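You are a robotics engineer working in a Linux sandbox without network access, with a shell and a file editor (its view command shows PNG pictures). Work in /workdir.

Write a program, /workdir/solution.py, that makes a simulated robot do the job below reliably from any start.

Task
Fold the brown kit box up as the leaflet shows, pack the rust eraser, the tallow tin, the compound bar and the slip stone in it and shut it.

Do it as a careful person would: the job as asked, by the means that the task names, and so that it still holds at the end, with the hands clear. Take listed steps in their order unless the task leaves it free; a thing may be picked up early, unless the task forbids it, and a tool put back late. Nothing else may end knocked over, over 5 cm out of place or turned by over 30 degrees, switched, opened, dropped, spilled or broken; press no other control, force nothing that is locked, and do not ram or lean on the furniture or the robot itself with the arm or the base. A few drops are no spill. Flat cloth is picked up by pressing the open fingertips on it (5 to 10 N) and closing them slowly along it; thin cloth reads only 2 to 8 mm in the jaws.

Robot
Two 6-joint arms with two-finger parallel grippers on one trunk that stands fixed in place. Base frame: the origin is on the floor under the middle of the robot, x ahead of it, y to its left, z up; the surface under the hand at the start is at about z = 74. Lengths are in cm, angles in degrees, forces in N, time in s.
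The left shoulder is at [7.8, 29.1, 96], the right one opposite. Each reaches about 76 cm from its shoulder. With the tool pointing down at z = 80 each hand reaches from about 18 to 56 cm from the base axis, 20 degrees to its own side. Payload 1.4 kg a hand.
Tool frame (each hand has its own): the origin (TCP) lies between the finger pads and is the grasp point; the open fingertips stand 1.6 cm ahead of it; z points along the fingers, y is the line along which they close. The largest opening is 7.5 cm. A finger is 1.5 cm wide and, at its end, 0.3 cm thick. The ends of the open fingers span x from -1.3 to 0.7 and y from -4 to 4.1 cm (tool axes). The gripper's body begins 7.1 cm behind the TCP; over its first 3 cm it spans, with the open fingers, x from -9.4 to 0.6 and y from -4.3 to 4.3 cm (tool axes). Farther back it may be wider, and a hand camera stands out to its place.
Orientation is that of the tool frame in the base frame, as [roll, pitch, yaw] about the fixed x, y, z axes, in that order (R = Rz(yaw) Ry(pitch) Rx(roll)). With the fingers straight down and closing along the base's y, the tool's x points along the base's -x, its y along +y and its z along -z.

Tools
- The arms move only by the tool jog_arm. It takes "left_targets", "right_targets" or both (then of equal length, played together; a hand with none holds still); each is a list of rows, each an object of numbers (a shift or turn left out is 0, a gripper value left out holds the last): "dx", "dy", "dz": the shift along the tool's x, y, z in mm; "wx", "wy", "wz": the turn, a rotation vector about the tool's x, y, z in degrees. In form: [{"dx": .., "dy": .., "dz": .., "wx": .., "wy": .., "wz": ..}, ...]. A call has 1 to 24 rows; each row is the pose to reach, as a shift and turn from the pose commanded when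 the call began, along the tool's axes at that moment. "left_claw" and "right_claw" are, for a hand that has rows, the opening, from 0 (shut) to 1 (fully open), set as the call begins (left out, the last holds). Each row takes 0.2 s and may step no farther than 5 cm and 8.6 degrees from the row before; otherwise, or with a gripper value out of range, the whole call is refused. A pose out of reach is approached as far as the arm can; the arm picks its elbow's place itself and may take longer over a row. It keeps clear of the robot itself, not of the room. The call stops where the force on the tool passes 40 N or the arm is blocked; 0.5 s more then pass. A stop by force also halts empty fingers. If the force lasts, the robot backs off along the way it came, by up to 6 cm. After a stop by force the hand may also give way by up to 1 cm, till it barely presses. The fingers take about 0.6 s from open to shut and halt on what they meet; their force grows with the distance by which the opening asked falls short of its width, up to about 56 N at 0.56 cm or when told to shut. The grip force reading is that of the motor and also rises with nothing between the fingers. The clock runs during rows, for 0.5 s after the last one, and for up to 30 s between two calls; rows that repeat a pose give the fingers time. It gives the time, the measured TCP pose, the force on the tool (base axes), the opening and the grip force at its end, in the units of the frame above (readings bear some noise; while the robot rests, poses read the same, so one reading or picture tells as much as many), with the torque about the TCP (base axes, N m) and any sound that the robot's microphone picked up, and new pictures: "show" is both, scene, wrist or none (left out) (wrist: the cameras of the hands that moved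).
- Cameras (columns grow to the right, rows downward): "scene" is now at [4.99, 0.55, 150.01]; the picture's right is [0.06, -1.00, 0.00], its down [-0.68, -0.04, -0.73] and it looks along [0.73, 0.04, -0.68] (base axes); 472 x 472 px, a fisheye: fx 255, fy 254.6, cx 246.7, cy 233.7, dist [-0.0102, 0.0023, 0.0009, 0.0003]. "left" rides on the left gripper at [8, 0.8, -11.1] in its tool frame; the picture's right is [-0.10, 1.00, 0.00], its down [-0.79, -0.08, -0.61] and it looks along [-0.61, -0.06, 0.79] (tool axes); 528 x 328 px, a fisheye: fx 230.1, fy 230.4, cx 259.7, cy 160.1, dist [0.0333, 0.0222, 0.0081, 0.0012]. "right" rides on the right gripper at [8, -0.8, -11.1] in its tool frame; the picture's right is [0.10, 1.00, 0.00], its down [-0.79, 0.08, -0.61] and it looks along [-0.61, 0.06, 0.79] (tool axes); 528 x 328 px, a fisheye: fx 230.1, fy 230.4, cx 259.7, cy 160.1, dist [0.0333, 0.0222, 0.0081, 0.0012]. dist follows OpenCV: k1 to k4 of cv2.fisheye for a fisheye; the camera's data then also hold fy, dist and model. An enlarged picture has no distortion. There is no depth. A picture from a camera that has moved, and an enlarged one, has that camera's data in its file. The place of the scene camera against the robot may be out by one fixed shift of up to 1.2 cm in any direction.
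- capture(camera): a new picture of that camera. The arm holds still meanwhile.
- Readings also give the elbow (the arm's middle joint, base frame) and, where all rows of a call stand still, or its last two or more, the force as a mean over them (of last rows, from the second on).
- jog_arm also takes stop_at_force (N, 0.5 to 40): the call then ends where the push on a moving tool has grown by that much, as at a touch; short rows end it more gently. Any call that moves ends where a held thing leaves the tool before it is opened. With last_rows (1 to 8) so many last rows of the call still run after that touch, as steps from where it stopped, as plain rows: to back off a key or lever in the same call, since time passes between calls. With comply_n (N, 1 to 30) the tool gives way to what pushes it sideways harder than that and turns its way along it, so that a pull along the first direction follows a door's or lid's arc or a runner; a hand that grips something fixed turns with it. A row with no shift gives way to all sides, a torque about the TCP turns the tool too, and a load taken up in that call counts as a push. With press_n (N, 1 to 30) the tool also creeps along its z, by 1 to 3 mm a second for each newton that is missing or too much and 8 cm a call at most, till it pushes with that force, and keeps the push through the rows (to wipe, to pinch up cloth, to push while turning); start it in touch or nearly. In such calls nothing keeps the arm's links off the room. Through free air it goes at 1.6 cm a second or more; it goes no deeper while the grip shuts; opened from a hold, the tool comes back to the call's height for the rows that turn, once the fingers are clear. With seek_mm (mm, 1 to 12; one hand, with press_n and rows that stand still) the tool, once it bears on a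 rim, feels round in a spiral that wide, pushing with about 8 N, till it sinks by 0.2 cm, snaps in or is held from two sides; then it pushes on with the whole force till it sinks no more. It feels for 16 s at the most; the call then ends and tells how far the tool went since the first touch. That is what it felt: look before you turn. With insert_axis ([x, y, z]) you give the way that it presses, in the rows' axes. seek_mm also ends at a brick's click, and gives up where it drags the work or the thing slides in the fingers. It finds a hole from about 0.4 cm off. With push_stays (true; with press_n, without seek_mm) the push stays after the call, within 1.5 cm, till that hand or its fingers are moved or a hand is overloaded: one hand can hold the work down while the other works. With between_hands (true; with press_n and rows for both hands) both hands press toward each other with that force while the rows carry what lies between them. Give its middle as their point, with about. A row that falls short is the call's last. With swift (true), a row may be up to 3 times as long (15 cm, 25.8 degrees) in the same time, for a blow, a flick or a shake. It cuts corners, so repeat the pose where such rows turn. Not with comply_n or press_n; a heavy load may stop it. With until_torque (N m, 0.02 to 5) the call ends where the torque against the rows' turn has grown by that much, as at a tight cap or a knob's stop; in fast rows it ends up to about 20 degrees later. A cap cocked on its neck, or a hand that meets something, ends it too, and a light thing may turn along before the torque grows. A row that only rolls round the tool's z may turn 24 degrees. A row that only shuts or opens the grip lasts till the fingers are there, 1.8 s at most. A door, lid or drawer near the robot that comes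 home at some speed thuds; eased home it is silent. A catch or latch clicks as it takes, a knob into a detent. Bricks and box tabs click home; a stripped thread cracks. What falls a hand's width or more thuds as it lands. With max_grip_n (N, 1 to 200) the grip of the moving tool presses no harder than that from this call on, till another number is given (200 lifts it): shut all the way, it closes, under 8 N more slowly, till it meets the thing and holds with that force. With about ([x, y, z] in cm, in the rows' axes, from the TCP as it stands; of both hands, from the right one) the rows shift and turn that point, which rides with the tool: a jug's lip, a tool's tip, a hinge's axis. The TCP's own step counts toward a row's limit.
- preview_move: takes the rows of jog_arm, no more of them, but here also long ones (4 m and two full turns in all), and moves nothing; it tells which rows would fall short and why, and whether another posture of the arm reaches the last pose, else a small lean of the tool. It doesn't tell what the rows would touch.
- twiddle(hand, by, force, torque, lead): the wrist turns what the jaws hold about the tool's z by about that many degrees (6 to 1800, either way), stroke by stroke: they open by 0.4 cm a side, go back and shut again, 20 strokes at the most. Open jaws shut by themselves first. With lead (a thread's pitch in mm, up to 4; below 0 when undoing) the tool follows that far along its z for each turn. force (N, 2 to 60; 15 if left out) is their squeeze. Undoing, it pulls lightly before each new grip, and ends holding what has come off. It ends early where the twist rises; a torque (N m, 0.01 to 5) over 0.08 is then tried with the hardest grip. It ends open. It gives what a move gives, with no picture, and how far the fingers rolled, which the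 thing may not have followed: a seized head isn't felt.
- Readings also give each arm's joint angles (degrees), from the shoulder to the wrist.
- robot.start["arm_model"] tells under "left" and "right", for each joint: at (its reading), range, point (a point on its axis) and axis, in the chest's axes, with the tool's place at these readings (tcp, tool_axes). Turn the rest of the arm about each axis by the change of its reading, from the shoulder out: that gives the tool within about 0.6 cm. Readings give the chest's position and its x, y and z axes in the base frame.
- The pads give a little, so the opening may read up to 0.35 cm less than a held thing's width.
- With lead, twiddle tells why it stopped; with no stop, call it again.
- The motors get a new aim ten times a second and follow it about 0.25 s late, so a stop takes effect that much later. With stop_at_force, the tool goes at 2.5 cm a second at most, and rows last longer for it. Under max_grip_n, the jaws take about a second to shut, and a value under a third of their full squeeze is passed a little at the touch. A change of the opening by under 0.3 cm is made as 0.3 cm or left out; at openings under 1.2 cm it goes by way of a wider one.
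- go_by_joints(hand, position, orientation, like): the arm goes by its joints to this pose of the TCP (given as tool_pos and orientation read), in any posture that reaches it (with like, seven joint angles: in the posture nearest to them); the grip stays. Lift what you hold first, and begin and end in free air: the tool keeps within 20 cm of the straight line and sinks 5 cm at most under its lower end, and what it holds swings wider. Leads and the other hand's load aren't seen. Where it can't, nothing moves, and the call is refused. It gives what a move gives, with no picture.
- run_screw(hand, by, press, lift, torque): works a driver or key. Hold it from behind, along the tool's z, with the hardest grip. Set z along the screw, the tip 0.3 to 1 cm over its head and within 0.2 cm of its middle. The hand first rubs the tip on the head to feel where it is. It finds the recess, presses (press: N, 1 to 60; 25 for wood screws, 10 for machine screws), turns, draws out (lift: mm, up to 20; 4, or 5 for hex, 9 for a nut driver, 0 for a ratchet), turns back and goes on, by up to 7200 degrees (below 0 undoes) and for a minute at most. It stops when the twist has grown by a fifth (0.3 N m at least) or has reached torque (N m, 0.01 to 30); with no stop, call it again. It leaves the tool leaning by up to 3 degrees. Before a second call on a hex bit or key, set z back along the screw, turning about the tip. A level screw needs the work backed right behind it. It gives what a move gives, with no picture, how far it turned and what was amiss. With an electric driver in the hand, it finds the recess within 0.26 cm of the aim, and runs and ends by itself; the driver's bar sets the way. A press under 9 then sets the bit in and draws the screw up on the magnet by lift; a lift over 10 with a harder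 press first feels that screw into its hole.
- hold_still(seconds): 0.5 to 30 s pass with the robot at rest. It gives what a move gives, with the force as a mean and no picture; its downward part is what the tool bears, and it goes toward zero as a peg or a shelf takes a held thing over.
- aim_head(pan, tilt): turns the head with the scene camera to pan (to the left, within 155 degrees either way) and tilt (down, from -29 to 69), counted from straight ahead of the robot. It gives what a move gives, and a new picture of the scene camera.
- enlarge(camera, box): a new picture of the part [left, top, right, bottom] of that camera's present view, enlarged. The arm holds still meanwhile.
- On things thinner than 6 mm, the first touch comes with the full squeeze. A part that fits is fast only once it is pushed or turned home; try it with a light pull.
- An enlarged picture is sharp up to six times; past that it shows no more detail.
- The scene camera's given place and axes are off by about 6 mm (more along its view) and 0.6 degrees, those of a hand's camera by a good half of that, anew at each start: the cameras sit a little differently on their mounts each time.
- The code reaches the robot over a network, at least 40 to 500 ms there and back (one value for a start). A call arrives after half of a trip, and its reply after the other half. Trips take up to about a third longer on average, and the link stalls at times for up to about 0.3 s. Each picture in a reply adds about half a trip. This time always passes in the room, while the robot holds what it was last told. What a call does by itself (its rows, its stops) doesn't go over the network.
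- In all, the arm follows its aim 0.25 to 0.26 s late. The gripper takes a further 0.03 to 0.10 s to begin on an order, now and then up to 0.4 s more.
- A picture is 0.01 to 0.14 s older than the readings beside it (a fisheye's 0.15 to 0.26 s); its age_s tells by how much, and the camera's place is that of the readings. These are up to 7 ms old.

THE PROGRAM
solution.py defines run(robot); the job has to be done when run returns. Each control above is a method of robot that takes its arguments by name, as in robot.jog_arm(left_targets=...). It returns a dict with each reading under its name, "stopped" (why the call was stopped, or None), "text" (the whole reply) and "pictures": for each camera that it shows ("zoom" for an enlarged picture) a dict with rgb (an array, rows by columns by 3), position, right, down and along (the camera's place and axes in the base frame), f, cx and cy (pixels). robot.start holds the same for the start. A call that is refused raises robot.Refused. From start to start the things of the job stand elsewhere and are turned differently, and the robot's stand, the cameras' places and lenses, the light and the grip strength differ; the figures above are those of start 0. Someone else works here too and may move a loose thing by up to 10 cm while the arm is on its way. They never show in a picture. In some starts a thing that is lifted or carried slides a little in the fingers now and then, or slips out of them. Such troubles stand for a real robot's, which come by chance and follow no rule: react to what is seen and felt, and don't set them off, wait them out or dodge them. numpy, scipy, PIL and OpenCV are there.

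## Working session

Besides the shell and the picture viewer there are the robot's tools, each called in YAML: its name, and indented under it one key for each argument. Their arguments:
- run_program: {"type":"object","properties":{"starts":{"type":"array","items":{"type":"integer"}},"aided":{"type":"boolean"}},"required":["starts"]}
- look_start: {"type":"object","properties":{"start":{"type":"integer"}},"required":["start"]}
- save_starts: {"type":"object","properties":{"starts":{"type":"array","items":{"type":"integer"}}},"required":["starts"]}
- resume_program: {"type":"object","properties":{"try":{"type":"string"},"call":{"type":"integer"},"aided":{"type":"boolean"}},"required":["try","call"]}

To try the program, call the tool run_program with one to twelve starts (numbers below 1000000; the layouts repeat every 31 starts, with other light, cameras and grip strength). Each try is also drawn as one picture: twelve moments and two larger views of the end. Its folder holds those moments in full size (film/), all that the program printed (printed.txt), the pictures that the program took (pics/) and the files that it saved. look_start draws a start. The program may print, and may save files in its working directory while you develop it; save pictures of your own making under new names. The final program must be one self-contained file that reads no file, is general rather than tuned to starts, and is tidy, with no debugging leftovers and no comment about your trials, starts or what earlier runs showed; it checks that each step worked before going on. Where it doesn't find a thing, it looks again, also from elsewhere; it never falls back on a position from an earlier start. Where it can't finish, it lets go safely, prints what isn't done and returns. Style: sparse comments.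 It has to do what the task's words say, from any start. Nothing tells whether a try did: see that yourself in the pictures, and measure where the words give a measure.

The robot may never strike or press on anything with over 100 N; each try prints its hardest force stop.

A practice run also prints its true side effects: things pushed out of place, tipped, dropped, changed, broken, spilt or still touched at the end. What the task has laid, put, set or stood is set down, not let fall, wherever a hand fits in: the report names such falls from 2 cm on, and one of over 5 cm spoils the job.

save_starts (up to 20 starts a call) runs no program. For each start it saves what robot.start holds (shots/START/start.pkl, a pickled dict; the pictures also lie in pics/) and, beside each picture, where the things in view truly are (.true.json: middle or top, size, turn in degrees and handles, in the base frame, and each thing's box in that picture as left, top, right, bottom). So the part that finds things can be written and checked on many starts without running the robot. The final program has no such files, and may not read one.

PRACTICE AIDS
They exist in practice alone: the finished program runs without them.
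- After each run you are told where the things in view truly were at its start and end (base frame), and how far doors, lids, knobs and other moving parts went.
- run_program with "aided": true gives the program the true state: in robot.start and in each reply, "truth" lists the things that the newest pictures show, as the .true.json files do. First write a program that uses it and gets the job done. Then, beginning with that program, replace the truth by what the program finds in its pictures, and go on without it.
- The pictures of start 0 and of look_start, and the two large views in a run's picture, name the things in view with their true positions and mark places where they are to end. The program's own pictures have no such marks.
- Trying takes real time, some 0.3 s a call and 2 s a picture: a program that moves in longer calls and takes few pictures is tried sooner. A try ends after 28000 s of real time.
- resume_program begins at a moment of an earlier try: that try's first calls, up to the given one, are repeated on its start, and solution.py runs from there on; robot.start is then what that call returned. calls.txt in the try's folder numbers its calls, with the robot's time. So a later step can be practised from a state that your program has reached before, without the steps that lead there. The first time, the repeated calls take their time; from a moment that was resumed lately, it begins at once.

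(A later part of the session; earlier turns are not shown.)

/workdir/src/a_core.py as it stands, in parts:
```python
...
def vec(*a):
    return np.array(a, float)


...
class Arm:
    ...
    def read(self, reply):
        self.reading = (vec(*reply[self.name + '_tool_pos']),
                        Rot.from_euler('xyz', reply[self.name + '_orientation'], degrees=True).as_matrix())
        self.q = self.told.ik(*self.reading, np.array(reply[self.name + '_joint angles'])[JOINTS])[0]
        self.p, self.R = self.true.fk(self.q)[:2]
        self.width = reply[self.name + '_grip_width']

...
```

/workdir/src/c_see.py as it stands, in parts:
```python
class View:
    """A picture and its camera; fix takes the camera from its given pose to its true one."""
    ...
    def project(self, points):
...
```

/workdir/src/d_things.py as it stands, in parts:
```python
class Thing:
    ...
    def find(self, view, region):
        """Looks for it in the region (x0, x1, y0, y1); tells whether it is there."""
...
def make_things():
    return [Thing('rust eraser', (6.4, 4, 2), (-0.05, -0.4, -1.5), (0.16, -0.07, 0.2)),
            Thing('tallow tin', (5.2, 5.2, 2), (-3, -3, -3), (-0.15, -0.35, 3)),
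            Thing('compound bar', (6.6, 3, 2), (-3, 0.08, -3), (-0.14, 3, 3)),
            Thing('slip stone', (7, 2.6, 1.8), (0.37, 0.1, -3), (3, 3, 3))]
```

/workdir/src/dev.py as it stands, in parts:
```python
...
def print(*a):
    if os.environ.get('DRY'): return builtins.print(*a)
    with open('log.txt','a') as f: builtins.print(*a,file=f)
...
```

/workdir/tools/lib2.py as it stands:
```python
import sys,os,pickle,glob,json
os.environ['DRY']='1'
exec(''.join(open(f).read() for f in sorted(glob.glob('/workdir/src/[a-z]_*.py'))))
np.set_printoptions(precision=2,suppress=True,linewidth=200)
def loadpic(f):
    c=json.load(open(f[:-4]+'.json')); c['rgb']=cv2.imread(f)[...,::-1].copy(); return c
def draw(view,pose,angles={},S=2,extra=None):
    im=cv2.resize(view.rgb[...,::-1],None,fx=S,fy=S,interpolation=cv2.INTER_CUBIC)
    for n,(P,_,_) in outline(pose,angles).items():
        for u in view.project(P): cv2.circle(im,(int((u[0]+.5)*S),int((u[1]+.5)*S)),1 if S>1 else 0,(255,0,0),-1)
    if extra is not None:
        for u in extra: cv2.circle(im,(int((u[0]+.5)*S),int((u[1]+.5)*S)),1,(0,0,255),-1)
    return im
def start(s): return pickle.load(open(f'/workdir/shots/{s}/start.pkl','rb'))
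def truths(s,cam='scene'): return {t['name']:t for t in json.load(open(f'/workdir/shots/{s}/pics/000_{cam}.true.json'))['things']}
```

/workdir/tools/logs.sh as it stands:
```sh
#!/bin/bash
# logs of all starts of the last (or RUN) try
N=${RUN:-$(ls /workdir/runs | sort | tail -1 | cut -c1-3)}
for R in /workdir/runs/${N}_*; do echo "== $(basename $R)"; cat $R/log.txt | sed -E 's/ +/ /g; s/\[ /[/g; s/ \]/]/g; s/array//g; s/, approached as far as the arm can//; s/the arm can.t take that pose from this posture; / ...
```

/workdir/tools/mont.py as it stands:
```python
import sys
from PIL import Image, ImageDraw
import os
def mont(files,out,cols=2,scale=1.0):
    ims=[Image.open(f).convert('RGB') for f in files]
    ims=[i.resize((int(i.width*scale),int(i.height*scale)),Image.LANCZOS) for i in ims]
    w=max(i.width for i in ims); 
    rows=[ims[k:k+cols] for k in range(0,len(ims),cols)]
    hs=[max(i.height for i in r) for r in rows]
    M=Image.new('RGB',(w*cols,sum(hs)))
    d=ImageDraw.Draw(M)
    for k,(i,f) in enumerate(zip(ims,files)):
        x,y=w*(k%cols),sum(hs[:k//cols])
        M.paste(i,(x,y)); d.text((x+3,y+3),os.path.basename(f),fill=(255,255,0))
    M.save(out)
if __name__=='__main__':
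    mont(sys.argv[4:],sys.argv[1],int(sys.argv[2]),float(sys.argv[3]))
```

```bash
cd /workdir; cat ex/st.py ex/lid.py ex/lid2.py ex/e19.py ex/e20.py
```

```text
HINGE=9.64
class Box:
    def __init__(s,b,c,yaw):
        s.c=vec(c[0],c[1],74.0); s.R=turn(UP,yaw); s.front,s.back=b.arms['right'],b.arms['left']
        if s.R[0,0]<0: s.R[:,0]*=-1; s.front,s.back=s.back,s.front
    def __call__(s,u,v,z): return s.c+s.R@vec(u,v,z)
    def d(s,u,v,z): return s.R@vec(u,v,z)
    def inv(s,p): return s.R.T@(p-s.c)
def lean(B,a,side,out=0,yaw=0):
    """side: lean to its own side; out: fingers point to +u by this angle; yaw: pointing turned toward +u"""
    s=1 if a is B.front else -1; S,C=sincos(side); so,co=sincos(out); sy,cy=sincos(yaw)
    ahead=B.d(sy,s*cy,0); across=B.d(cy,-s*sy,0)
    return frame((ahead*S-UP*C)*co+across*so,-ahead*C-UP*S)
def finger(R,d): return TIP+vec(0,3.75*np.sign(R[:,1]@d),0)
def go(b,a,p,R,pt=TIP,claw=None,z=84):
    c=a.aim[0]+a.aim[1]@pt
    return b.move({a:[(vec(c[0],c[1],max(z,c[2])),a.aim[1]),(vec(p[0],p[1],max(z,p[2])),R),(p,R)]},pt=pt,claw=claw,step=4.5)
def touch(b,a,p,R,F=3,pt=TIP,claw=None):
    go(b,a,p+2*UP,R,pt,claw,z=82)
    b.move({a:[(p+0.6*UP,R),(p+0.4*UP,R,-F*UP)]},step=0.45,pt=pt)
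    return a.tip(pt)
def press(b,a,F,pt=TIP): b.move({a:[(a.tip(pt),a.aim[1],F)]},pt=pt)
def leave(b,a,pt=TIP,up=10,d=NONE):
    t=a.tip(pt); b.move({a:[(t,a.aim[1]),(t+up*UP+d,a.aim[1])]},pt=pt)
def away(b,B,a):
    s=-1 if a is B.front else 1
    go(b,a,B(0,s*16,12),lean(B,a,30,10))
def park(b):
    R=frame(-UP,vec(-1,0,0))
    b.move({b.arms['left']:[(vec(30,34,97),R)],b.arms['right']:[(vec(30,-34,97),R)]},step=4.5)
def catch(b,B,f,sg,v,edge,N):
    R=lean(B,f,35,-sg*13,15*sg); pt=finger(R,B.d(sg,0,0))
    t=touch(b,f,B(sg*(edge+1.5),v,0),R,3,pt,1); _,v,z=B.inv(t); b.st(f,'down',B,pt)
    b.move({f:[(t,R,-2.5*UP),(B(sg*edge,v,z),R,B.d(-sg*N,0,-2.5))]},pt=pt,step=0.6); b.st(f,'in',B,pt)
    return R,pt,B.inv(f.tip(pt))
def prebreak(b,sg,top=36):
    """sets the crease of side sg"""
    B=tbox(b); f,k=B.front,B.back
    away(b,B,f)
    touch(b,k,B(sg*11.3,2,0.3),lean(B,k,34,10 if sg>0 else -7),4,claw=0)
    press(b,k,B.d(-sg*3,0,-15)); b.st(k,'hold',B)
    R,pt,(u,v,z)=catch(b,B,f,-sg,B.inv(k.tip())[1]-1,15.2,5)
    L=2*HINGE+WALL; u0=u+sg*L
    def arc(a,along,across):
        s,c=sincos(a); return B(u0-sg*L*c,v,z+L*s),R,B.d(sg*(along*c+across*s),0,-along*s+across*c)
    b.move({f:[arc(0,6,-2)]+[arc(a,6,min(0.3+a/8,1.5)) for a in (2,6,12,20,28,top)]},pt=pt,step=1.5,show='both'); b.ang('lift',None); b.st(f,'top',B,pt)
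    b.call('hold_still',seconds=2)
    b.move({f:[arc(25,4,0.5),arc(15,2,0),(arc(15,0,0)[0]-B.d(sg*2.5,0,0),R)]},pt=pt,step=2)
    b.move({k:[(k.tip(),k.aim[1],-2*UP),(k.tip()+2*UP,k.aim[1])]},step=1); leave(b,k,up=6); b.ang('set')
def side(b,sg,hold=20):
    B=tbox(b); f,k=B.front,B.back
    away(b,B,f)
    touch(b,k,B(-sg*3,4,0.3),lean(B,k,34,10 if sg>0 else -7),4,claw=0)
    press(b,k,B.d(sg*3,0,-16)); b.st(k,'hold',B)
    R,pt,(u,v,z)=catch(b,B,f,sg,-3.5,15.1,4); u0=sg*u-WALL+0.1
    def arc(a,F):
        s,c=sincos(a); r=WALL-1.25*np.clip((a-60)/30,0,1); drop=1.2*np.clip((90-a)/30,0,1)
        s2,c2=sincos(max(a,60)); return B(sg*(u0+r*c),v,z+r*s-drop),R,B.d(-sg*F*s2,0,F*c2)
    b.move({f:[arc(15,7),arc(30,7.5),arc(45,6.5),arc(60,6)]},pt=pt,step=1,show='wrist'); b.ang('lift',None); b.st(f,'60',B,pt)
    b.move({f:[arc(a,6) for a in (75,90,110,130)]+[arc(140,7.5)]},pt=pt,step=1.2,show='wrist'); b.st(f,'flat',B,pt); b.ang('flat',None); b.call('hold_still',seconds=hold)
    b.move({f:[arc(a,2) for a in (135,115,90)]+[(B(sg*(u0+2.5),v,z+5),R),(B(sg*(u0+2.5),v,z+9),R)]},pt=pt,step=1.5)
    leave(b,k); b.ang('side')
def clamp(b,B,k,su,v,F=14):
    R=lean(B,k,32,-4*su)
    go(b,k,B(su*(HINGE+0.2),v,1.8),R,claw=0.6)
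    b.move({k:[(B(su*HINGE,v,1.5),R)]*3},claw=0)
    t=k.tip()
    if F: b.move({k:[(t,R,-3*UP),(t-0.5*UP,R,-F*UP)]},step=1.5); b.st(k,'clamp',B)
def unclamp(b,k):
    t=k.tip(); b.move({k:[(t,k.aim[1])]})
    b.move({k:[(t,k.aim[1])]*2+[(t+9*UP,k.aim[1])]},claw=0.6)
def ear(b,su,sv,w=1.2):
    B=tbox(b); h,k=(B.front,B.back) if sv<0 else (B.back,B.front)
    away(b,B,h)
    clamp(b,B,k,su,-sv*4)
    R=lean(B,h,30,0,10*(su>0)); pt=finger(R,B.d(-su,0,0))
    def P(a,F,r=4.0,z=2.5):
        s,c=sincos(a); return (B(su*(HINGE-r*s+1.2*max(c,0)),sv*(8.32+r*c+0.9*s),z),R,B.d(-su*F*c,-sv*F*s,0))
    go(b,h,P(-30,0,4.6)[0],R,pt,1)
    b.move({h:[P(-10,0),P(5,1.5),P(15,2.5),P(35,2.5),P(55,2.5)]},pt=pt,step=1,show='wrist'); b.st(h,'ear',B,pt); b.ang('half',None)
    b.move({h:[P(a,2.5) for a in (75,95,115,135)]},pt=pt,step=1,show='wrist'); b.st(h,'ear',B,pt); b.ang('swept',None)
    R=lean(B,h,30,0)
    b.move({h:[(B(su*(HINGE-w/2),sv*5,2.8),R)]*6},claw=w/7.5,step=1,show='wrist'); b.st(h,'ear',B); b.ang('pinched',None)
    b.move({h:[(B(su*(HINGE-2),sv*5,3.5),R),(B(su*(HINGE-2),sv*7,5.5),R),(B(su*(HINGE-2),sv*8,9),R)]},claw=1,step=1)
    unclamp(b,k); b.ang('ear')
def drag(b,c,yaw,spots=((0,-11.5),(0,11.5))):
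    B=tbox(b); t=b.truth['brown kit box']; T=Box(b,c,yaw); H=(B.front,B.back)
    R={a:lean(B,a,12,15) for a in H}; P={a:B(*s,0.3) for a,s in zip(H,spots)}
    b.move({a:[(P[a]+10*UP,R[a]),(P[a]+2*UP,R[a])] for a in H},claw=0,step=4.5)
    b.move({a:[(P[a]+0.6*UP,R[a]),(P[a]+0.4*UP,R[a],-5*UP)] for a in H},step=0.5)
    L={a:B.inv(a.tip()) for a in H}; W={a:[] for a in H}; n=max(1,int(abs(yaw-t['yaw'])/10+1))
    for a in H:
        pts=[Box(b,B.c+(T.c-B.c)*i/n,t['yaw']+(yaw-t['yaw'])*i/n)(*L[a]) for i in range(n+1)]
        for p,q in zip(pts,pts[1:]):
            F=unit(q-p)*3.3-5*UP
            if not W[a]: W[a].append((p,R[a],F))
            W[a].append((q,R[a],F))
    b.move(W,step=1)
    for a in H: b.st(a,'drag',T)
    b.move({a:[(a.tip(),R[a],-3*UP),(a.tip()+UP,R[a]),(a.tip()+10*UP,R[a])] for a in H}); b.ang('dragged')

def square(B,a,side,out=0):
    """jaws along v, camera toward the robot"""
    s=1 if a is B.front else -1; S,C=sincos(side); so,co=sincos(out)
    return frame(B.d(so,s*S*co,-C*co),B.d(-1,0,0))
def prefront(b,top=32):
    B=tbox(b); f,k=B.front,B.back
    touch(b,f,B(0,-10.5,0.3),lean(B,f,35),4,claw=0); press(b,f,-15*UP); b.st(f,'hold',B)
    clamp(b,B,k,-1,4.5,0)
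    H=B(0,-8.66,0); t=k.tip(); R=k.aim[1]; ax=np.cross(B.d(0,1,0),UP)
    def W(a,F): Q=turn(ax,a); return H+Q@(t-H),Q@R,Q@UP*F
    b.move({k:[W(a,min(a/4,3)) for a in (4,8,12,20,top)]},step=1.5,show='both'); b.ang('tilt',None); b.st(k,'top',B)
    b.call('hold_still',seconds=2)
    b.move({k:[W(20,1),W(10,0)]},step=1.5)
    b.move({f:[(f.tip(),f.aim[1],-2*UP),(f.tip()+B.d(0,-1,3),f.aim[1])],k:[W(10,0),W(5,0),W(0,0)]},step=1); unclamp(b,k); leave(b,f); b.ang('set')
def front(b):
    B=tbox(b); f,k=B.front,B.back
    touch(b,k,B(0,3,0.3),lean(B,k,34),4,claw=0); press(b,k,B.d(0,-2,-16)); b.st(k,'hold',B)
    R=square(B,f,25); pt=finger(R,B.d(0,-1,0))
    t=touch(b,f,B(0,-22,0),R,2,pt,1); z=B.inv(t)[2]
    def A(a,F,r=11.6,drop=0,R=R): s,c=sincos(a); s2,c2=sincos(max(a,55)); return B(0,-8.66-r*c,z+r*s-drop),R,B.d(0,F*s2,F*c2)
    b.move({f:[(t,R,-1*UP),(B(0,-19.6,z),R,B.d(0,2,-1))]+[A(a,3.5,10.6,1.2) for a in (15,25,35,45,55,65,75)]},pt=pt,step=1.5,show='both'); b.ang('lift',None); b.st(f,'75',B,pt)
    b.move({f:[A(a,1,10.6,1.2) for a in (60,45)]+[(B(0,-22,8),R),(B(0,-22,13),R)]},pt=pt); b.ang('rest'); b.mark('frontup')
def roll(b):
    B=tbox(b); f,k=B.front,B.back
    R=square(B,f,35); pt=finger(R,B.d(0,1,0))+R.T@B.d(0,0.3,0)
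    def A(a,F,r=8.6): s,c=sincos(a); return B(0,-8.66-r*c,0.5+r*s),R,B.d(0,F*s,F*c)
    def T(a,F,r,ln,lag=0): s,c=sincos(a); s2,c2=sincos(a-lag); return B(0,-8.4+r*s,6+r*c),square(B,f,ln),B.d(0,F*c2,-F*s2)
    b.move({f:[(B(0,-23,13),R),(B(0,-21,3.5),R),A(25,0),A(45,1.5),A(60,2.5),A(75,3),A(90,3.5)]},pt=pt,step=1.5)
    b.move({f:[T(10,6,3,35),T(30,7,3,30),T(60,7.5,3,22),T(90,8,3,15)]},pt=pt,step=1,show='wrist'); b.ang('over',None); b.st(f,'over',B,pt)
    b.move({f:[T(105,9,3,8,15),T(120,9,3,3,25)]},pt=pt,step=1,show='wrist'); b.ang('120',None); b.st(f,'down',B,pt)
    b.move({f:[T(135,9,3.1,0,25),T(150,8,3.3,0,25)]},pt=pt,step=1,show='wrist'); b.ang('150',None); b.st(f,'down',B,pt)
    R=square(B,f,0)
    b.move({f:[(B(0,-8.3,3),R,-4*UP)]*4},claw=1.3/7.5,step=1,show='wrist'); b.ang('pinched',None); b.st(f,'pinch',B); b.mark('pinch')
    for w in (1.3,0.95):
        b.move({f:[(B(0,-8.3,2),R,-10*UP)]*4},claw=w/7.5,step=1,show='wrist'); b.ang('pinched',None); b.st(f,'pinch',B)
    b.move({f:[(B(0,-8.3,1.5),R,-20*UP)]*4},claw=0,max_grip_n=25,step=1,show='wrist'); b.ang('pinched',None); b.st(f,'pinch',B)
    b.move({f:[(f.tip(),R)]*2+[(f.tip()+9*UP,R)]},claw=0.5,max_grip_n=200); leave(b,k); b.ang('rolled')
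def prewing(b,sg,top=34):
    B=tbox(b); f,k=B.front,B.back
    touch(b,k,B(sg*10.7,24,0.3),lean(B,k,30,10 if sg>0 else -5),4,claw=0); press(b,k,-15*UP); b.st(k,'hold',B)
    clamp(b,B,f,-sg,3,0)
    H=B(sg*WING,0,0); t=f.tip(); R=f.aim[1]; ax=np.cross(B.d(-sg,0,0),UP)
    def W(a,F): Q=turn(ax,a); return H+Q@(t-H),Q@R,Q@UP*F
    b.move({f:[W(a,min(a/4,2)) for a in (4,8,12,20,top)]},step=1.5,show='scene'); b.ang('tilt',None); b.st(f,'top',B)
    b.call('hold_still',seconds=2)
    b.move({f:[W(20,1),W(10,0)]},step=1.5)
    b.move({k:[(k.tip(),k.aim[1],-2*UP),(k.tip()+3*UP,k.aim[1])],f:[W(10,0),W(5,0),W(0,0)]},step=1); unclamp(b,f); leave(b,k); b.ang('set')
def wing(b,sg,top=165):
    B=tbox(b); k,f=B.front,B.back; L=4.66
    go(b,f,B(0,30,12),lean(B,f,30))
    touch(b,k,B(-sg*5,18.5,0.3),square(B,k,28),4,claw=0); press(b,k,B.d(sg*3,0,-16)); b.st(k,'hold',B)
    R,pt,(u,v,z)=catch(b,B,f,sg,25.5,13.8,4); u0=sg*u-L+0.1
    def arc(a,F):
        s,c=sincos(a); r=L-1.0*np.clip((a-60)/30,0,1); drop=1.0*np.clip((90-a)/30,0,1)
        s2,c2=sincos(max(a,60)); return B(sg*(u0+r*c),v,z+r*s-drop),R,B.d(-sg*F*s2,0,F*c2)
    b.move({f:[arc(15,7),arc(30,7.5),arc(45,6.5),arc(60,6)]},pt=pt,step=1,show='wrist'); b.ang('lift',None); b.st(f,'60',B,pt)
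    b.move({f:[arc(a,6) for a in (75,90,110,130)]+[arc(top,9)]},pt=pt,step=1.2,show='wrist'); b.st(f,'flat',B,pt); b.ang('flat',None); b.call('hold_still',seconds=10)
    b.move({f:[arc(a,2) for a in (135,115,90)]+[(B(sg*(u0+2.5),v,z+5),R),(B(sg*(u0+2.5),v,z+9),R)]},pt=pt,step=1.5)
    leave(b,k); b.ang('wing')
def preflap(b,top=30):
    B=tbox(b); f,k=B.front,B.back
    touch(b,k,B(0,32,0.3),lean(B,k,30),4,claw=0); press(b,k,-15*UP); b.st(k,'hold',B)
    clamp(b,B,f,-1,3,0)
    H=B(0,FLAP,0); t=f.tip(); R=f.aim[1]; ax=np.cross(B.d(0,-1,0),UP)
    def W(a,F): Q=turn(ax,a); return H+Q@(t-H),Q@R,Q@UP*F
    b.move({f:[W(a,min(a/4,1.5)) for a in (4,8,12,20,top)]},step=1.5,show='scene'); b.ang('tilt',None); b.st(f,'top',B)
    b.call('hold_still',seconds=2)
    b.move({f:[W(20,1),W(10,0)]},step=1.5)
    b.move({k:[(k.tip(),k.aim[1],-2*UP),(k.tip()+3*UP,k.aim[1])],f:[W(10,0),W(5,0),W(0,0)]},step=1); unclamp(b,f); leave(b,k); b.ang('set')
def flap(b,top=165):
    B=tbox(b); k,f=B.front,B.back; L=4.6
    go(b,f,B(0,36,12),square(B,f,25))
    touch(b,k,B(0,17,0.3),square(B,k,28),4,claw=0); press(b,k,B.d(0,3,-16)); b.st(k,'hold',B)
    R=square(B,f,25); pt=finger(R,B.d(0,1,0))
    t=touch(b,f,B(0,36.5,0),R,3,pt,1); z=B.inv(t)[2]
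    b.move({f:[(t,R,-2*UP),(B(0,34.6,z),R,B.d(0,-4,-2))]},pt=pt,step=0.6); b.st(f,'in',B,pt); v0=B.inv(f.tip(pt))[1]-L+0.4
    def arc(a,F):
        s,c=sincos(a); r=L-1.0*np.clip((a-45)/30,0,1); drop=1.0*np.clip((75-a)/30,0,1)
        s2,c2=sincos(max(a,55)); return B(0,v0+r*c-drop*0.45,z+r*s-drop),R,B.d(0,-F*s2,F*c2)
    b.move({f:[arc(15,7),arc(30,7.5),arc(45,7),arc(60,7)]},pt=pt,step=1,show='wrist'); b.ang('lift',None); b.st(f,'60',B,pt)
    b.move({f:[arc(a,4) for a in (75,90,105)]},pt=pt,step=1.2,show='wrist'); b.st(f,'flat',B,pt); b.ang('flat',None)
    b.move({f:[arc(a,0) for a in (90,70)]+[(B(0,v0+4,z+4),R),(B(0,v0+4,z+9),R)]},pt=pt,step=1.5)
    leave(b,k); b.ang('flap')
def swing(b,f,H,out,R,pt,r0,a1,M):
    """pushes a flap round its crease H (flat toward out) up to a1, a little at a time"""
    for i in range(16):
        d=f.tip(pt)-H; x,z=d@out,d[2]; a=np.degrees(np.arctan2(z,x))%360; r=np.hypot(x,z)
        print('   swing a %.0f r %.1f M %.0f'%(a,r,M),f.force(pt))
        if a>a1-4: break
        if i and a<last+5: M*=1.15
        last=a; s,c=sincos(min(a+15,a1)); s2,c2=sincos(a+10); F=M/max(r,r0)
        b.move({f:[(H+r0*(out*c+UP*s),R,F*(UP*c2-out*s2))]*2},pt=pt,step=1.5)
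def wing2(b,sg,top=160):
    B=tbox(b); k,f=B.front,B.back; L=4.66
    go(b,f,B(0,28,14),lean(B,f,30))
    touch(b,k,B(-sg*3,16.5,0.3),square(B,k,33),4,claw=0); press(b,k,B.d(sg*3,0,-16)); b.st(k,'hold',B)
    R=lean(B,f,35,-sg*13,15*sg); pt=finger(R,B.d(sg,0,0))
    def arc(a,F,r=3.2):
        s,c=sincos(a); return B(sg*(WING+r*c+0.3*s),24,0.6+r*s),R,B.d(-sg*F*s,0,F*c)
    go(b,f,arc(45,0)[0],R,pt,1)
    b.move({f:[arc(a,F) for a,F in ((70,1),(80,3))]},pt=pt,step=1.2)
    swing(b,f,B(sg*WING,24,0.6),B.d(sg,0,0),R,pt,3.0,top,16); b.ang('flat','left'); b.call('hold_still',seconds=10)
    b.move({f:[arc(a,2) for a in (135,115,90)]+[(B(sg*(WING+2.5),24,5),R),(B(sg*(WING+2.5),24,9),R)]},pt=pt,step=1.5)
    leave(b,k); b.ang('wing')
def wl(b,B):
    l=b.truth['lid']; _,v,z=B.inv(vec(*l['centre'])); a=np.radians(l['now'])
    w=np.degrees(np.arctan2(z-0.15,v-END)-np.arctan2(8.15*np.sin(a),WALL+8.15*np.cos(a)))
    print('    wall %.0f lid %.0f'%(w,l['now']),'lid' in b.seen)

def preback(b,top=38):
    B=tbox(b); f,k=B.front,B.back
    touch(b,k,B(1.5,10.8,0.3),lean(B,k,35),4,claw=0); press(b,k,-20*UP); b.st(k,'hold',B)
    clamp(b,B,f,-1,-5,0)
    H=B(0,END,0); t=f.tip(); R=f.aim[1]; ax=np.cross(B.d(0,-1,0),UP)
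    def W(a,F): Q=turn(ax,a); return H+Q@(t-H),Q@R,Q@UP*F
    b.move({f:[W(a,min(a/4,3)) for a in (4,8,12,20,top)]},step=1.5,show='scene'); b.ang('tilt',None); b.st(f,'top',B)
    b.call('hold_still',seconds=2)
    b.move({f:[W(20,1),W(10,0)]},step=1.5)
    b.move({k:[(k.tip(),k.aim[1],-2*UP),(k.tip()+5*UP,k.aim[1]),(k.tip()+12*UP,k.aim[1])],f:[W(10,0),W(5,0),W(0,0)]},step=1); unclamp(b,f); b.ang('set')
def LA(B,k,w,l,d,F,ln,bias=0):
    s,c=sincos(w); s2,c2=sincos(w+l)
    return B(0,END+WALL*c+d*c2+0.4*s2,0.15+WALL*s+d*s2-0.4*c2),square(B,k,ln),B.d(0,-F*s2+bias*c2,F*c2+bias*s2)
def back(b):
    B=tbox(b); f,k=B.front,B.back; A=lambda *a:LA(B,k,*a)
    go(b,k,B(0,36,12),square(B,k,50),claw=0,z=88); touch(b,f,B(0,-1,0.3),square(B,f,30),4,claw=0); press(b,f,B.d(0,2,-16)); b.st(f,'hold',B)
    R=square(B,k,62)
    b.move({k:[(B(0,36,3),R),(B(0,33,1.0),R),(B(0,28.5,1.0),R),A(10,2,14.3,1,65),A(20,5,14,1.5,68),A(35,5,13.5,1.5,70)]},step=1.5,show='scene'); b.ang('35',None); b.st(k,'35',B); wl(b,B)
    b.move({k:[A(w,5,13.5,1.5,70) for w in (45,60,75,90)]},step=1.5,show='scene'); b.ang('90',None); b.st(k,'90',B); wl(b,B)
    b.move({k:[A(90,l,13.5,2,65) for l in (15,30)]},step=1.5,show='scene'); b.ang('90',None); b.st(k,'90',B); wl(b,B)
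    b.call('hold_still',seconds=20)
    b.move({k:[A(90,10,13.5,0,68),A(70,10,13.5,0,70),A(50,8,13.5,0,70),A(35,8,13.5,0,70)]},show='scene'); b.ang('rest',None); wl(b,B)
    leave(b,f); b.ang('free'); wl(b,B)
def shut(b):
    B=tbox(b); f,k=B.front,B.back; A=lambda *a:LA(B,k,*a)
    R=square(B,f,45); go(b,f,B(0,-11,4),R); b.move({f:[(B(0,-9,4),R)]},step=0.7); b.st(f,'stop',B)
    b.move({k:[A(50,12,13.5,0.3,70),A(70,18,13.5,0.7,70),A(90,28,13,1.2,65),A(90,40,12.5,1.5,55)]},step=1.5,show='scene'); b.ang('40',None); b.st(k,'40',B); wl(b,B); b.mark('in')
    b.move({k:[A(90,55,12,1.5,45),A(90,70,12,2,40,0.5)]},step=1.5,show='both'); b.ang('70',None); b.st(k,'70',B); wl(b,B)
    b.move({k:[A(90,80,12,3,35,1),A(90,90,12,4,35,1)]},step=1.5,show='both'); b.ang('90',None); b.st(k,'90',B); wl(b,B); b.mark('down')
    press(b,k,B.d(0,-2,-14)); b.ang('14N'); b.st(k,'14',B); wl(b,B)
    leave(b,k,up=14); b.ang('free'); wl(b,B)
def shut2(b):
    B=tbox(b); f,k=B.front,B.back; A=lambda *a:LA(B,k,*a)
    pt=finger(square(B,k,30),B.d(0,-1,0))
    b.move({k:[(B(0,27,12),square(B,k,70))]},claw=1,pt=pt)
    R=square(B,f,60); go(b,f,B(0,-12,4.5),R); b.move({f:[(B(0,-9,4.5),R)]},step=0.7); b.st(f,'stop',B)
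    b.move({k:[A(45,12,13.5,0.3,70),A(70,18,13.5,0.7,70),A(90,28,12,1.2,52),A(90,40,9.5,1.5,40),A(90,50,7,2,32)]},step=1.5,pt=pt,show='scene'); b.ang('50',None); b.st(k,'50',B,pt); wl(b,B)
    b.move({k:[A(90,68,6.6,2.2,28)]},step=1,pt=pt,show='both'); b.ang('68',None); b.st(k,'68',B,pt); wl(b,B); b.mark('in')
    b.move({f:[(B(0,-13,5.5),R),(B(0,-12.5,8.6),R),(B(0,-10,8.6),R,B.d(0,1,0)),(B(0,-7,7.4),R,B.d(0,3,0))]},step=1,show='both'); b.ang('guide',None); b.st(f,'guide',B); wl(b,B)
    b.move({k:[A(90,80,6.6,4,24)],f:[(B(0,-7.2,7),R,B.d(0,3,0))]},step=0.5,pt={k:pt,f:TIP},show='both'); b.ang('80',None); b.st(k,'80',B,pt); wl(b,B)
    R=square(B,f,30)
    b.move({f:[(B(0,-11,8),square(B,f,50)),(B(0,-10,12),R),(B(0,-6.5,11),R)]},step=1.5,show='both'); b.ang('off',None); wl(b,B); b.mark('tucked')
    b.move({f:[(B(0,-6.5,8),R,-3*UP),(B(0,-6.5,5.8),R,-6*UP)]},step=0.7,show='both'); b.ang('down',None); b.st(f,'p',B); wl(b,B)
    for F in (15,30):
        b.move({f:[(f.tip(),R,-F*UP)]*3},show='scene'); b.ang('%d N'%F,None); b.st(f,'p',B)
    press(b,f,-3*UP); b.call('hold_still',seconds=30)
    leave(b,k,pt,d=B.d(0,8,0)); leave(b,f,d=B.d(0,-8,0)); b.ang('free'); wl(b,B); b.call('hold_still',seconds=30); b.ang('later'); wl(b,B)
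    b.call('enlarge',camera='scene',box=[250,250,400,400])
def run(robot):
    b=Dev(robot)
    wing2(b,1); preflap(b); flap(b); B=tbox(b); away(b,B,B.front); preback(b); back(b); b.mark('back'); shut2(b)
def run(robot):
    b=Dev(robot); B=tbox(b); f,k=B.front,B.back; A=lambda *a:LA(B,k,*a)
    pk=finger(square(B,k,30),B.d(0,-1,0)); pf=finger(square(B,f,0),B.d(0,1,0))
    def L(l,d,ln,F=0,up=0):
        s,c=sincos(l); return B(0,8.51-d*s+0.15*c,5.67+d*c+0.15*s+up),square(B,f,ln),B.d(0,F,-0.7 if F else 0)
    t=f.tip(); b.move({f:[(t+B.d(0,-4,1),f.aim[1]),(B(0,-14,16),square(B,f,20))]})
    b.move({f:[L(67,11.4,0,0,6),L(67,11.4,0,0,2),L(67,11.4,0)]},pt=pf,claw=1,step=1,show='both'); b.ang('on',None); b.st(f,'on',B,pf); wl(b,B)
    b.move({f:[L(67,10,1,2),L(67,8.6,4,4)]},pt=pf,step=0.6,show='both'); b.ang('folded',None); b.st(f,'folded',B,pf); wl(b,B)
    b.move({f:[L(74,8.6,11,4),L(81,8.6,18,4)]},pt=pf,step=0.6,show='both'); b.ang('81',None); b.st(f,'81',B,pf); wl(b,B)
    b.move({k:[A(90,84,5,4,18)]},pt=pk,step=0.6); b.st(k,'hold',B,pk)
    b.move({f:[L(82,9.5,8,0),L(82,11,0,0,1.5),L(82,12,0,0,5)]},pt=pf,step=0.8,show='both'); b.ang('off',None); wl(b,B); b.mark('tucked')
    R=square(B,f,25)
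    b.move({f:[(B(0,-5.5,11),R)]*3},claw=0)
    b.move({f:[(B(0,-5.5,8),R,-2*UP),(B(0,-5.5,5.8),R,-6*UP)]},step=0.7,show='both'); b.ang('down',None); b.st(f,'p',B); wl(b,B)
    for F in (15,28):
        b.move({f:[(f.tip(),R,-F*UP)]*3},show='scene'); b.ang('%d N'%F,None); b.st(f,'p',B)
    press(b,f,-3*UP); b.call('hold_still',seconds=30)
    leave(b,k,pk,d=B.d(0,8,0)); leave(b,f,d=B.d(0,-8,0)); b.ang('free'); wl(b,B); b.call('hold_still',seconds=30); b.ang('later'); wl(b,B)
    b.call('enlarge',camera='scene',box=[250,250,400,400])
```

```bash
cd /workdir; RUN=048 tools/logs.sh; ls runs/048_start20 runs/048_start20/pics; cat runs/048_start20/printed.txt | tail -20; ls old; ls start0/pics pics | head -30
```

```text
== 048_start20
== 048_start23
edge 19.0 leaflet 54.5 box [30.9 0.7 74.] -0.609252878410598 [([47.8, 39.]), ([30. , -30.4]), ([39.8, 46.2]), ([49.2, -25.1])]
calibration [np.int64(7), np.int64(5)]
[15] look (30.9 0.8 -1) n=177: | 31.2 0.9 0 
[38] look (30.9 0.8 -1) n=177: | 31.2 0.9 0 
[44] look (33.5 -4.3 -0) n=203: | 33.8 -4.2 0 
[53] look (34.3 -5.8 -0) n=248: | 34.5 -5.7 0 
MARK ready 53
[(([47.8, 39.]), [47.7, 39.1]), (([35. , -35.6]), [35.1, -35.2]), (([39.8, 46.2]), [40.0, 46.4]), (([53.6, -32.7]), [53.1, -32.3])]
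== 048_start5
edge 37.5 leaflet 77.0 box [52.2 3.9 74.] 23.111363478344142 [([74.2, 45.1]), ([54.4, -45.]), ([44.7, 33.8]), ([68.7, -42.5])]
calibration [np.int64(6), np.int64(6)]
[15] look (52.2 3.9 23) n=180: | 52.1 3.3 23 
[48] look (52.2 3.9 23) n=181: | 52.1 3.3 23 
[57] look (44.3 -4.0 10) n=146: | 44.3 -4.6 11 
[66] look (41.6 -5.9 4) n=133: | 41.6 -6.5 4 
[75] look (40.8 -6.3 0) n=136: | 40.8 -6.9 0 
MARK ready 75
[(([53.9, 44.5]), [52.4, 43.4]), (([54.4, -45.]), [54.4, -45.9]), (([42.4, 48.]), [41.9, 46.9]), (([51.9, -35.5]), [50.1, -36.1])]
== 048_start7
edge 27.0 leaflet 75.0 box [48.5 8.9 74.] -11.396769293707672 [([51. , 42.9]), ([44.7, -21.8]), ([37.9, 50.]), ([52.5, -36.9])]
calibration [np.int64(7), np.int64(7)]
[16] look (48.5 8.9 -11) n=228: | 49.0 9.5 -11 
[38] look (48.5 8.9 -11) n=242: | 49.0 9.5 -11 
[47] look (42.1 -3.3 -3) n=217: | 42.5 -2.8 -3 
[53] look (41.0 -5.4 -1) n=182: | 41.4 -4.9 -1 
MARK ready 53
[(([31.9, 42.2]), [32.2, 42.3]), (([42.4, -35.4]), [42.7, -34.8]), (([37.9, 50.]), [38.2, 50.7]), (([52.5, -36.9]), [52.5, -36.4])]
runs/048_start20:
calls.txt
film
film.png
pics
printed.txt
solution.py

runs/048_start20/pics:
000_left.json
000_left.png
000_right.json
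000_right.png
000_scene.json
000_scene.png
002_scene.json
002_scene.png
003_zoom.json
003_zoom.png
004_zoom.json
004_zoom.png
005_zoom.json
005_zoom.png
006_zoom.json
006_zoom.png
Traceback (most recent call last):
  File "solution.py", line 911, in run
    b=Dev(robot); b.prepare(); b.mark('ready'); b.overview()
                  ~~~~~~~~~^^
  File "solution.py", line 840, in prepare
    self.find_things(self.things)
    ~~~~~~~~~~~~~~~~^^^^^^^^^^^^^
  File "solution.py", line 701, in find_things
    raise Failed('the %s is not found' % things[0].name)
<run_path>.Failed: the compound bar is not found
a_core.py
b_model.py
c_see.py
dev.py
pics:

start0/pics:
000_left.json
000_left.png
000_right.json
000_right.png
000_scene.json
000_scene.pngcat: /workdir/runs/048_start20/log.txt: No such file or directory
```

```bash
cd /workdir; python3 tools/mont.py /tmp/a.png 2 1.2 runs/048_start20/pics/002_scene.png runs/048_start20/pics/005_zoom.png; cat runs/048_start20/calls.txt | cut -c1-150; python3 - <<'E'
exec(open('tools/lib2.py').read())
for k,t in truths(20).items():
    if 'box' not in k: print(k,t.get('centre'),t.get('yaw'))
E
```

```text
1 3.9 s jog_arm
2 5.4 s aim_head
3 5.7 s enlarge
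4 6.3 s enlarge
5 6.6 s enlarge
6 7.2 s enlarge
rust eraser [31.1, 32.8, 75.0] -101.0
tallow tin [30.4, -51.0, 75.0] 41.0
compound bar [49.1, 29.2, 75.0] -21.0
slip stone [28.7, -32.1, 74.9] 17.0
```

View /tmp/a.png

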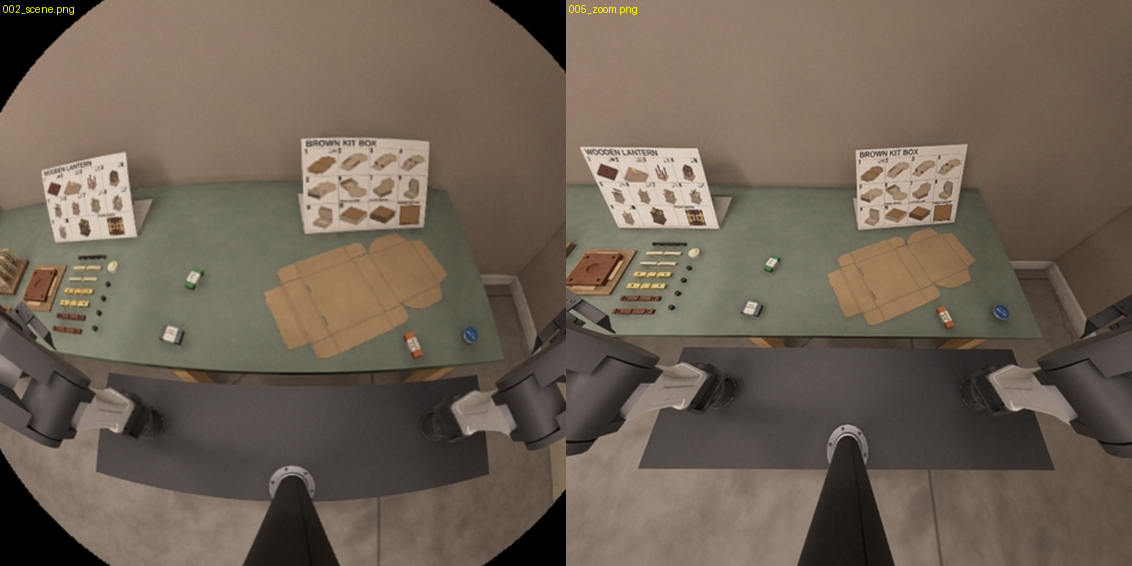

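```bash
cd /workdir; cat > /tmp/t.py <<'E'
exec(open('tools/lib2.py').read())
for f in ('002_scene','005_zoom','006_zoom'):
    v=View(loadpic(f'runs/048_start20/pics/{f}.png'))
    print(v.camera['f'],v.rgb.shape)
    for t in make_things():
        t.find(v,(22,82,-64,58)); print(t.name,t.score,t.place,t.yaw)
v=View(loadpic(f'runs/048_start20/pics/005_zoom.png'))
u=v.project(vec(49.1,29.2,76)).astype(int)
print(u)
np.set_printoptions(precision=0)
print((v.hue[u[1]-7:u[1]+8,u[0]-8:u[0]+9,0]*100).astype(int)); print((v.hue[u[1]-7:u[1]+8,u[0]-8:u[0]+9,1]*100).astype(int)); print((v.light[u[1]-7:u[1]+8,u[0]-8:u[0]+9]*100).astype(int))
print(np.median(v.rgb[230:250,200:220].reshape(-1,3),0))
E
python3 /tmp/t.py
```

```text
255.0 (472, 472, 3)
rust eraser 0.5112285614013672 [31.4 33.6 74. ] 75
tallow tin 0.8097854256629944 [ 30.1 -49.2  74. ] -21
compound bar 0.4141087532043457 [49.2 30.1 74. ] 165
slip stone 0.5537071824073792 [ 28.7 -30.7  74. ] 21
190.9 (472, 472, 3)
rust eraser 0.5157233476638794 [31.4 33.4 74. ] 78
tallow tin 0.816437304019928 [ 29.8 -49.3  74. ] -21
compound bar 0.27286049723625183 None 0
slip stone 0.4947560131549835 [ 28.3 -31.   74. ] 12
190.9 (472, 472, 3)
rust eraser 0.516703188419342 [31.4 33.4 74. ] 78
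tallow tin 0.8073171377182007 [ 29.8 -49.3  74. ] -21
compound bar 0.2791998088359833 None 0
slip stone 0.5256878733634949 [ 28.4 -31.   74. ] 12
[171 218]
[[  0   0   0   0   0   0   0  -1  -3  -4  -5  -4  -3  -1   0   0   0]
 [  0   0   0   0   0   0  -1  -3  -7 -11 -12 -11  -8  -6  -3  -1   0]
 [ -1   0   0   0   0   0  -1  -5 -11 -18 -21 -20 -17 -12  -8  -4  -1]
 [ -1  -1   0   0   0   0   0  -3  -9 -16 -22 -24 -23 -19 -14  -7  -2]
 [ -1  -1  -1   0   0   1   1   0  -3  -8 -13 -17 -19 -21 -19 -10  -3]
 [  0  -1  -1   0   0   2   2   2   0  -1  -3  -7 -10 -14 -17 -10  -3]
 [  0  -1  -1   0   1   2   3   4   4   2   1   0  -2  -6  -9  -5  -1]
 [  0   0   0   0   1   3   4   5   5   4   3   2   1   0  -1  -1   0]
 [  0  -1  -1  -1   0   2   4   5   5   4   4   4   4   3   1   0   0]
 [  0  -2  -4  -5  -4  -1   0   2   3   4   4   5   5   3   1   0   0]
 [  0  -4 -10 -14 -13  -9  -5  -2   0   2   4   5   4   2   1   0   0]
 [ -1  -7 -15 -23 -25 -22 -17 -11  -5   0   2   4   3   1   0   0  -1]
 [ -1  -7 -18 -28 -32 -32 -28 -23 -15  -6   0   2   2   1   0   0  -1]
 [ -1  -6 -16 -28 -33 -34 -32 -30 -27 -14  -3   0   0   0   0   0  -1]
 [  0  -3  -9 -19 -27 -31 -32 -32 -29 -15  -5  -1   0   0   0   0   0]]
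[[ 0  0  0  0  0  0  0  0  2  4  4  3  2  1  0  0  0]
 [ 0  0  0  0  0  0  0  2  6 10 11  9  7  4  2  0  0]
 [ 0  0  0  0  0  0  0  3  9 15 18 17 14 10  6  2  0]
 [ 0  0  0  0  0  0  0  1  6 14 19 21 19 16 12  6  1]
 [ 0  0  0  0 -1 -2 -3 -3  0  4  9 13 16 18 19 10  2]
 [-1  0  0  0 -1 -3 -5 -5 -4 -2  0  2  6 13 21 12  2]
 [-1  0  0 -1 -3 -5 -6 -6 -5 -4 -4 -3  0  6 14  8  1]
 [-1  0  0 -1 -4 -6 -6 -5 -5 -5 -5 -5 -2  2  6  4  0]
 [ 0  0  0 -1 -4 -5 -5 -5 -5 -6 -6 -4 -1  0  2  1  0]
 [ 0  1  3  2 -1 -2 -3 -4 -5 -6 -5 -2  0  0  1  0  0]
 [ 1  4  8 10  8  5  1 -1 -3 -4 -2  0  1  0  0  0  0]
 [ 2  6 13 19 20 17 12  7  2  0  0  1  1  0  0  0  0]
 [ 2  7 16 23 25 25 22 18 14  9  4  2  1  0  0  0  0]
 [ 2  6 15 25 27 27 25 25 28 20  7  2  1  0  0  0  0]
 [ 1  3  9 18 24 27 27 29 33 20  6  2  1  0  0  0  0]]
[[  4   4   4   3   3   4   3   2   1   0   1   1   1   2   2   2   1]
 [  5   5   4   4   3   3   2   1   0   0   1   2   2   2   1   0   0]
 [  4   4   4   3   2   1   1   2   2   1   1   2   2   1   0  -2  -2]
 [  4   4   3   3   1   0   5  13  14   9   6   4   3   0  -8 -10  -5]
 [  3   3   2   1   0   3  19  34  36  30  24  17   9  -5 -25 -24 -11]
 [  3   2   1   0   1  14  35  47  48  46  45  40  25  -6 -41 -37 -16]
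 [  3   2   0   0  10  30  44  47  47  51  55  52  34  -5 -43 -37 -17]
 [  3   2   1   6  25  43  47  44  48  54  55  47  25  -8 -34 -28 -15]
 [  3   2   4  17  38  50  48  47  52  55  50  33   8 -12 -24 -21 -13]
 [  2   2   5  19  39  49  50  52  55  52  38  14  -6 -16 -19 -17 -10]
 [  3   2   3  10  23  34  42  48  51  43  21  -2 -15 -17 -17 -13  -7]
 [  2   1   1   3   9  15  22  28  30  21   2 -14 -20 -18 -14  -9  -4]
 [  1  -1  -4  -2   3   6   8   6  -2 -12 -18 -22 -22 -17 -11  -6  -2]
 [  1  -4 -14 -17  -9  -3  -1 -11 -34 -44 -33 -25 -20 -13  -7  -3   0]
 [  0  -3 -14 -24 -26 -23 -22 -34 -56 -54 -34 -23 -16  -9  -3   0   1]]
[120. 119. 102.]
```

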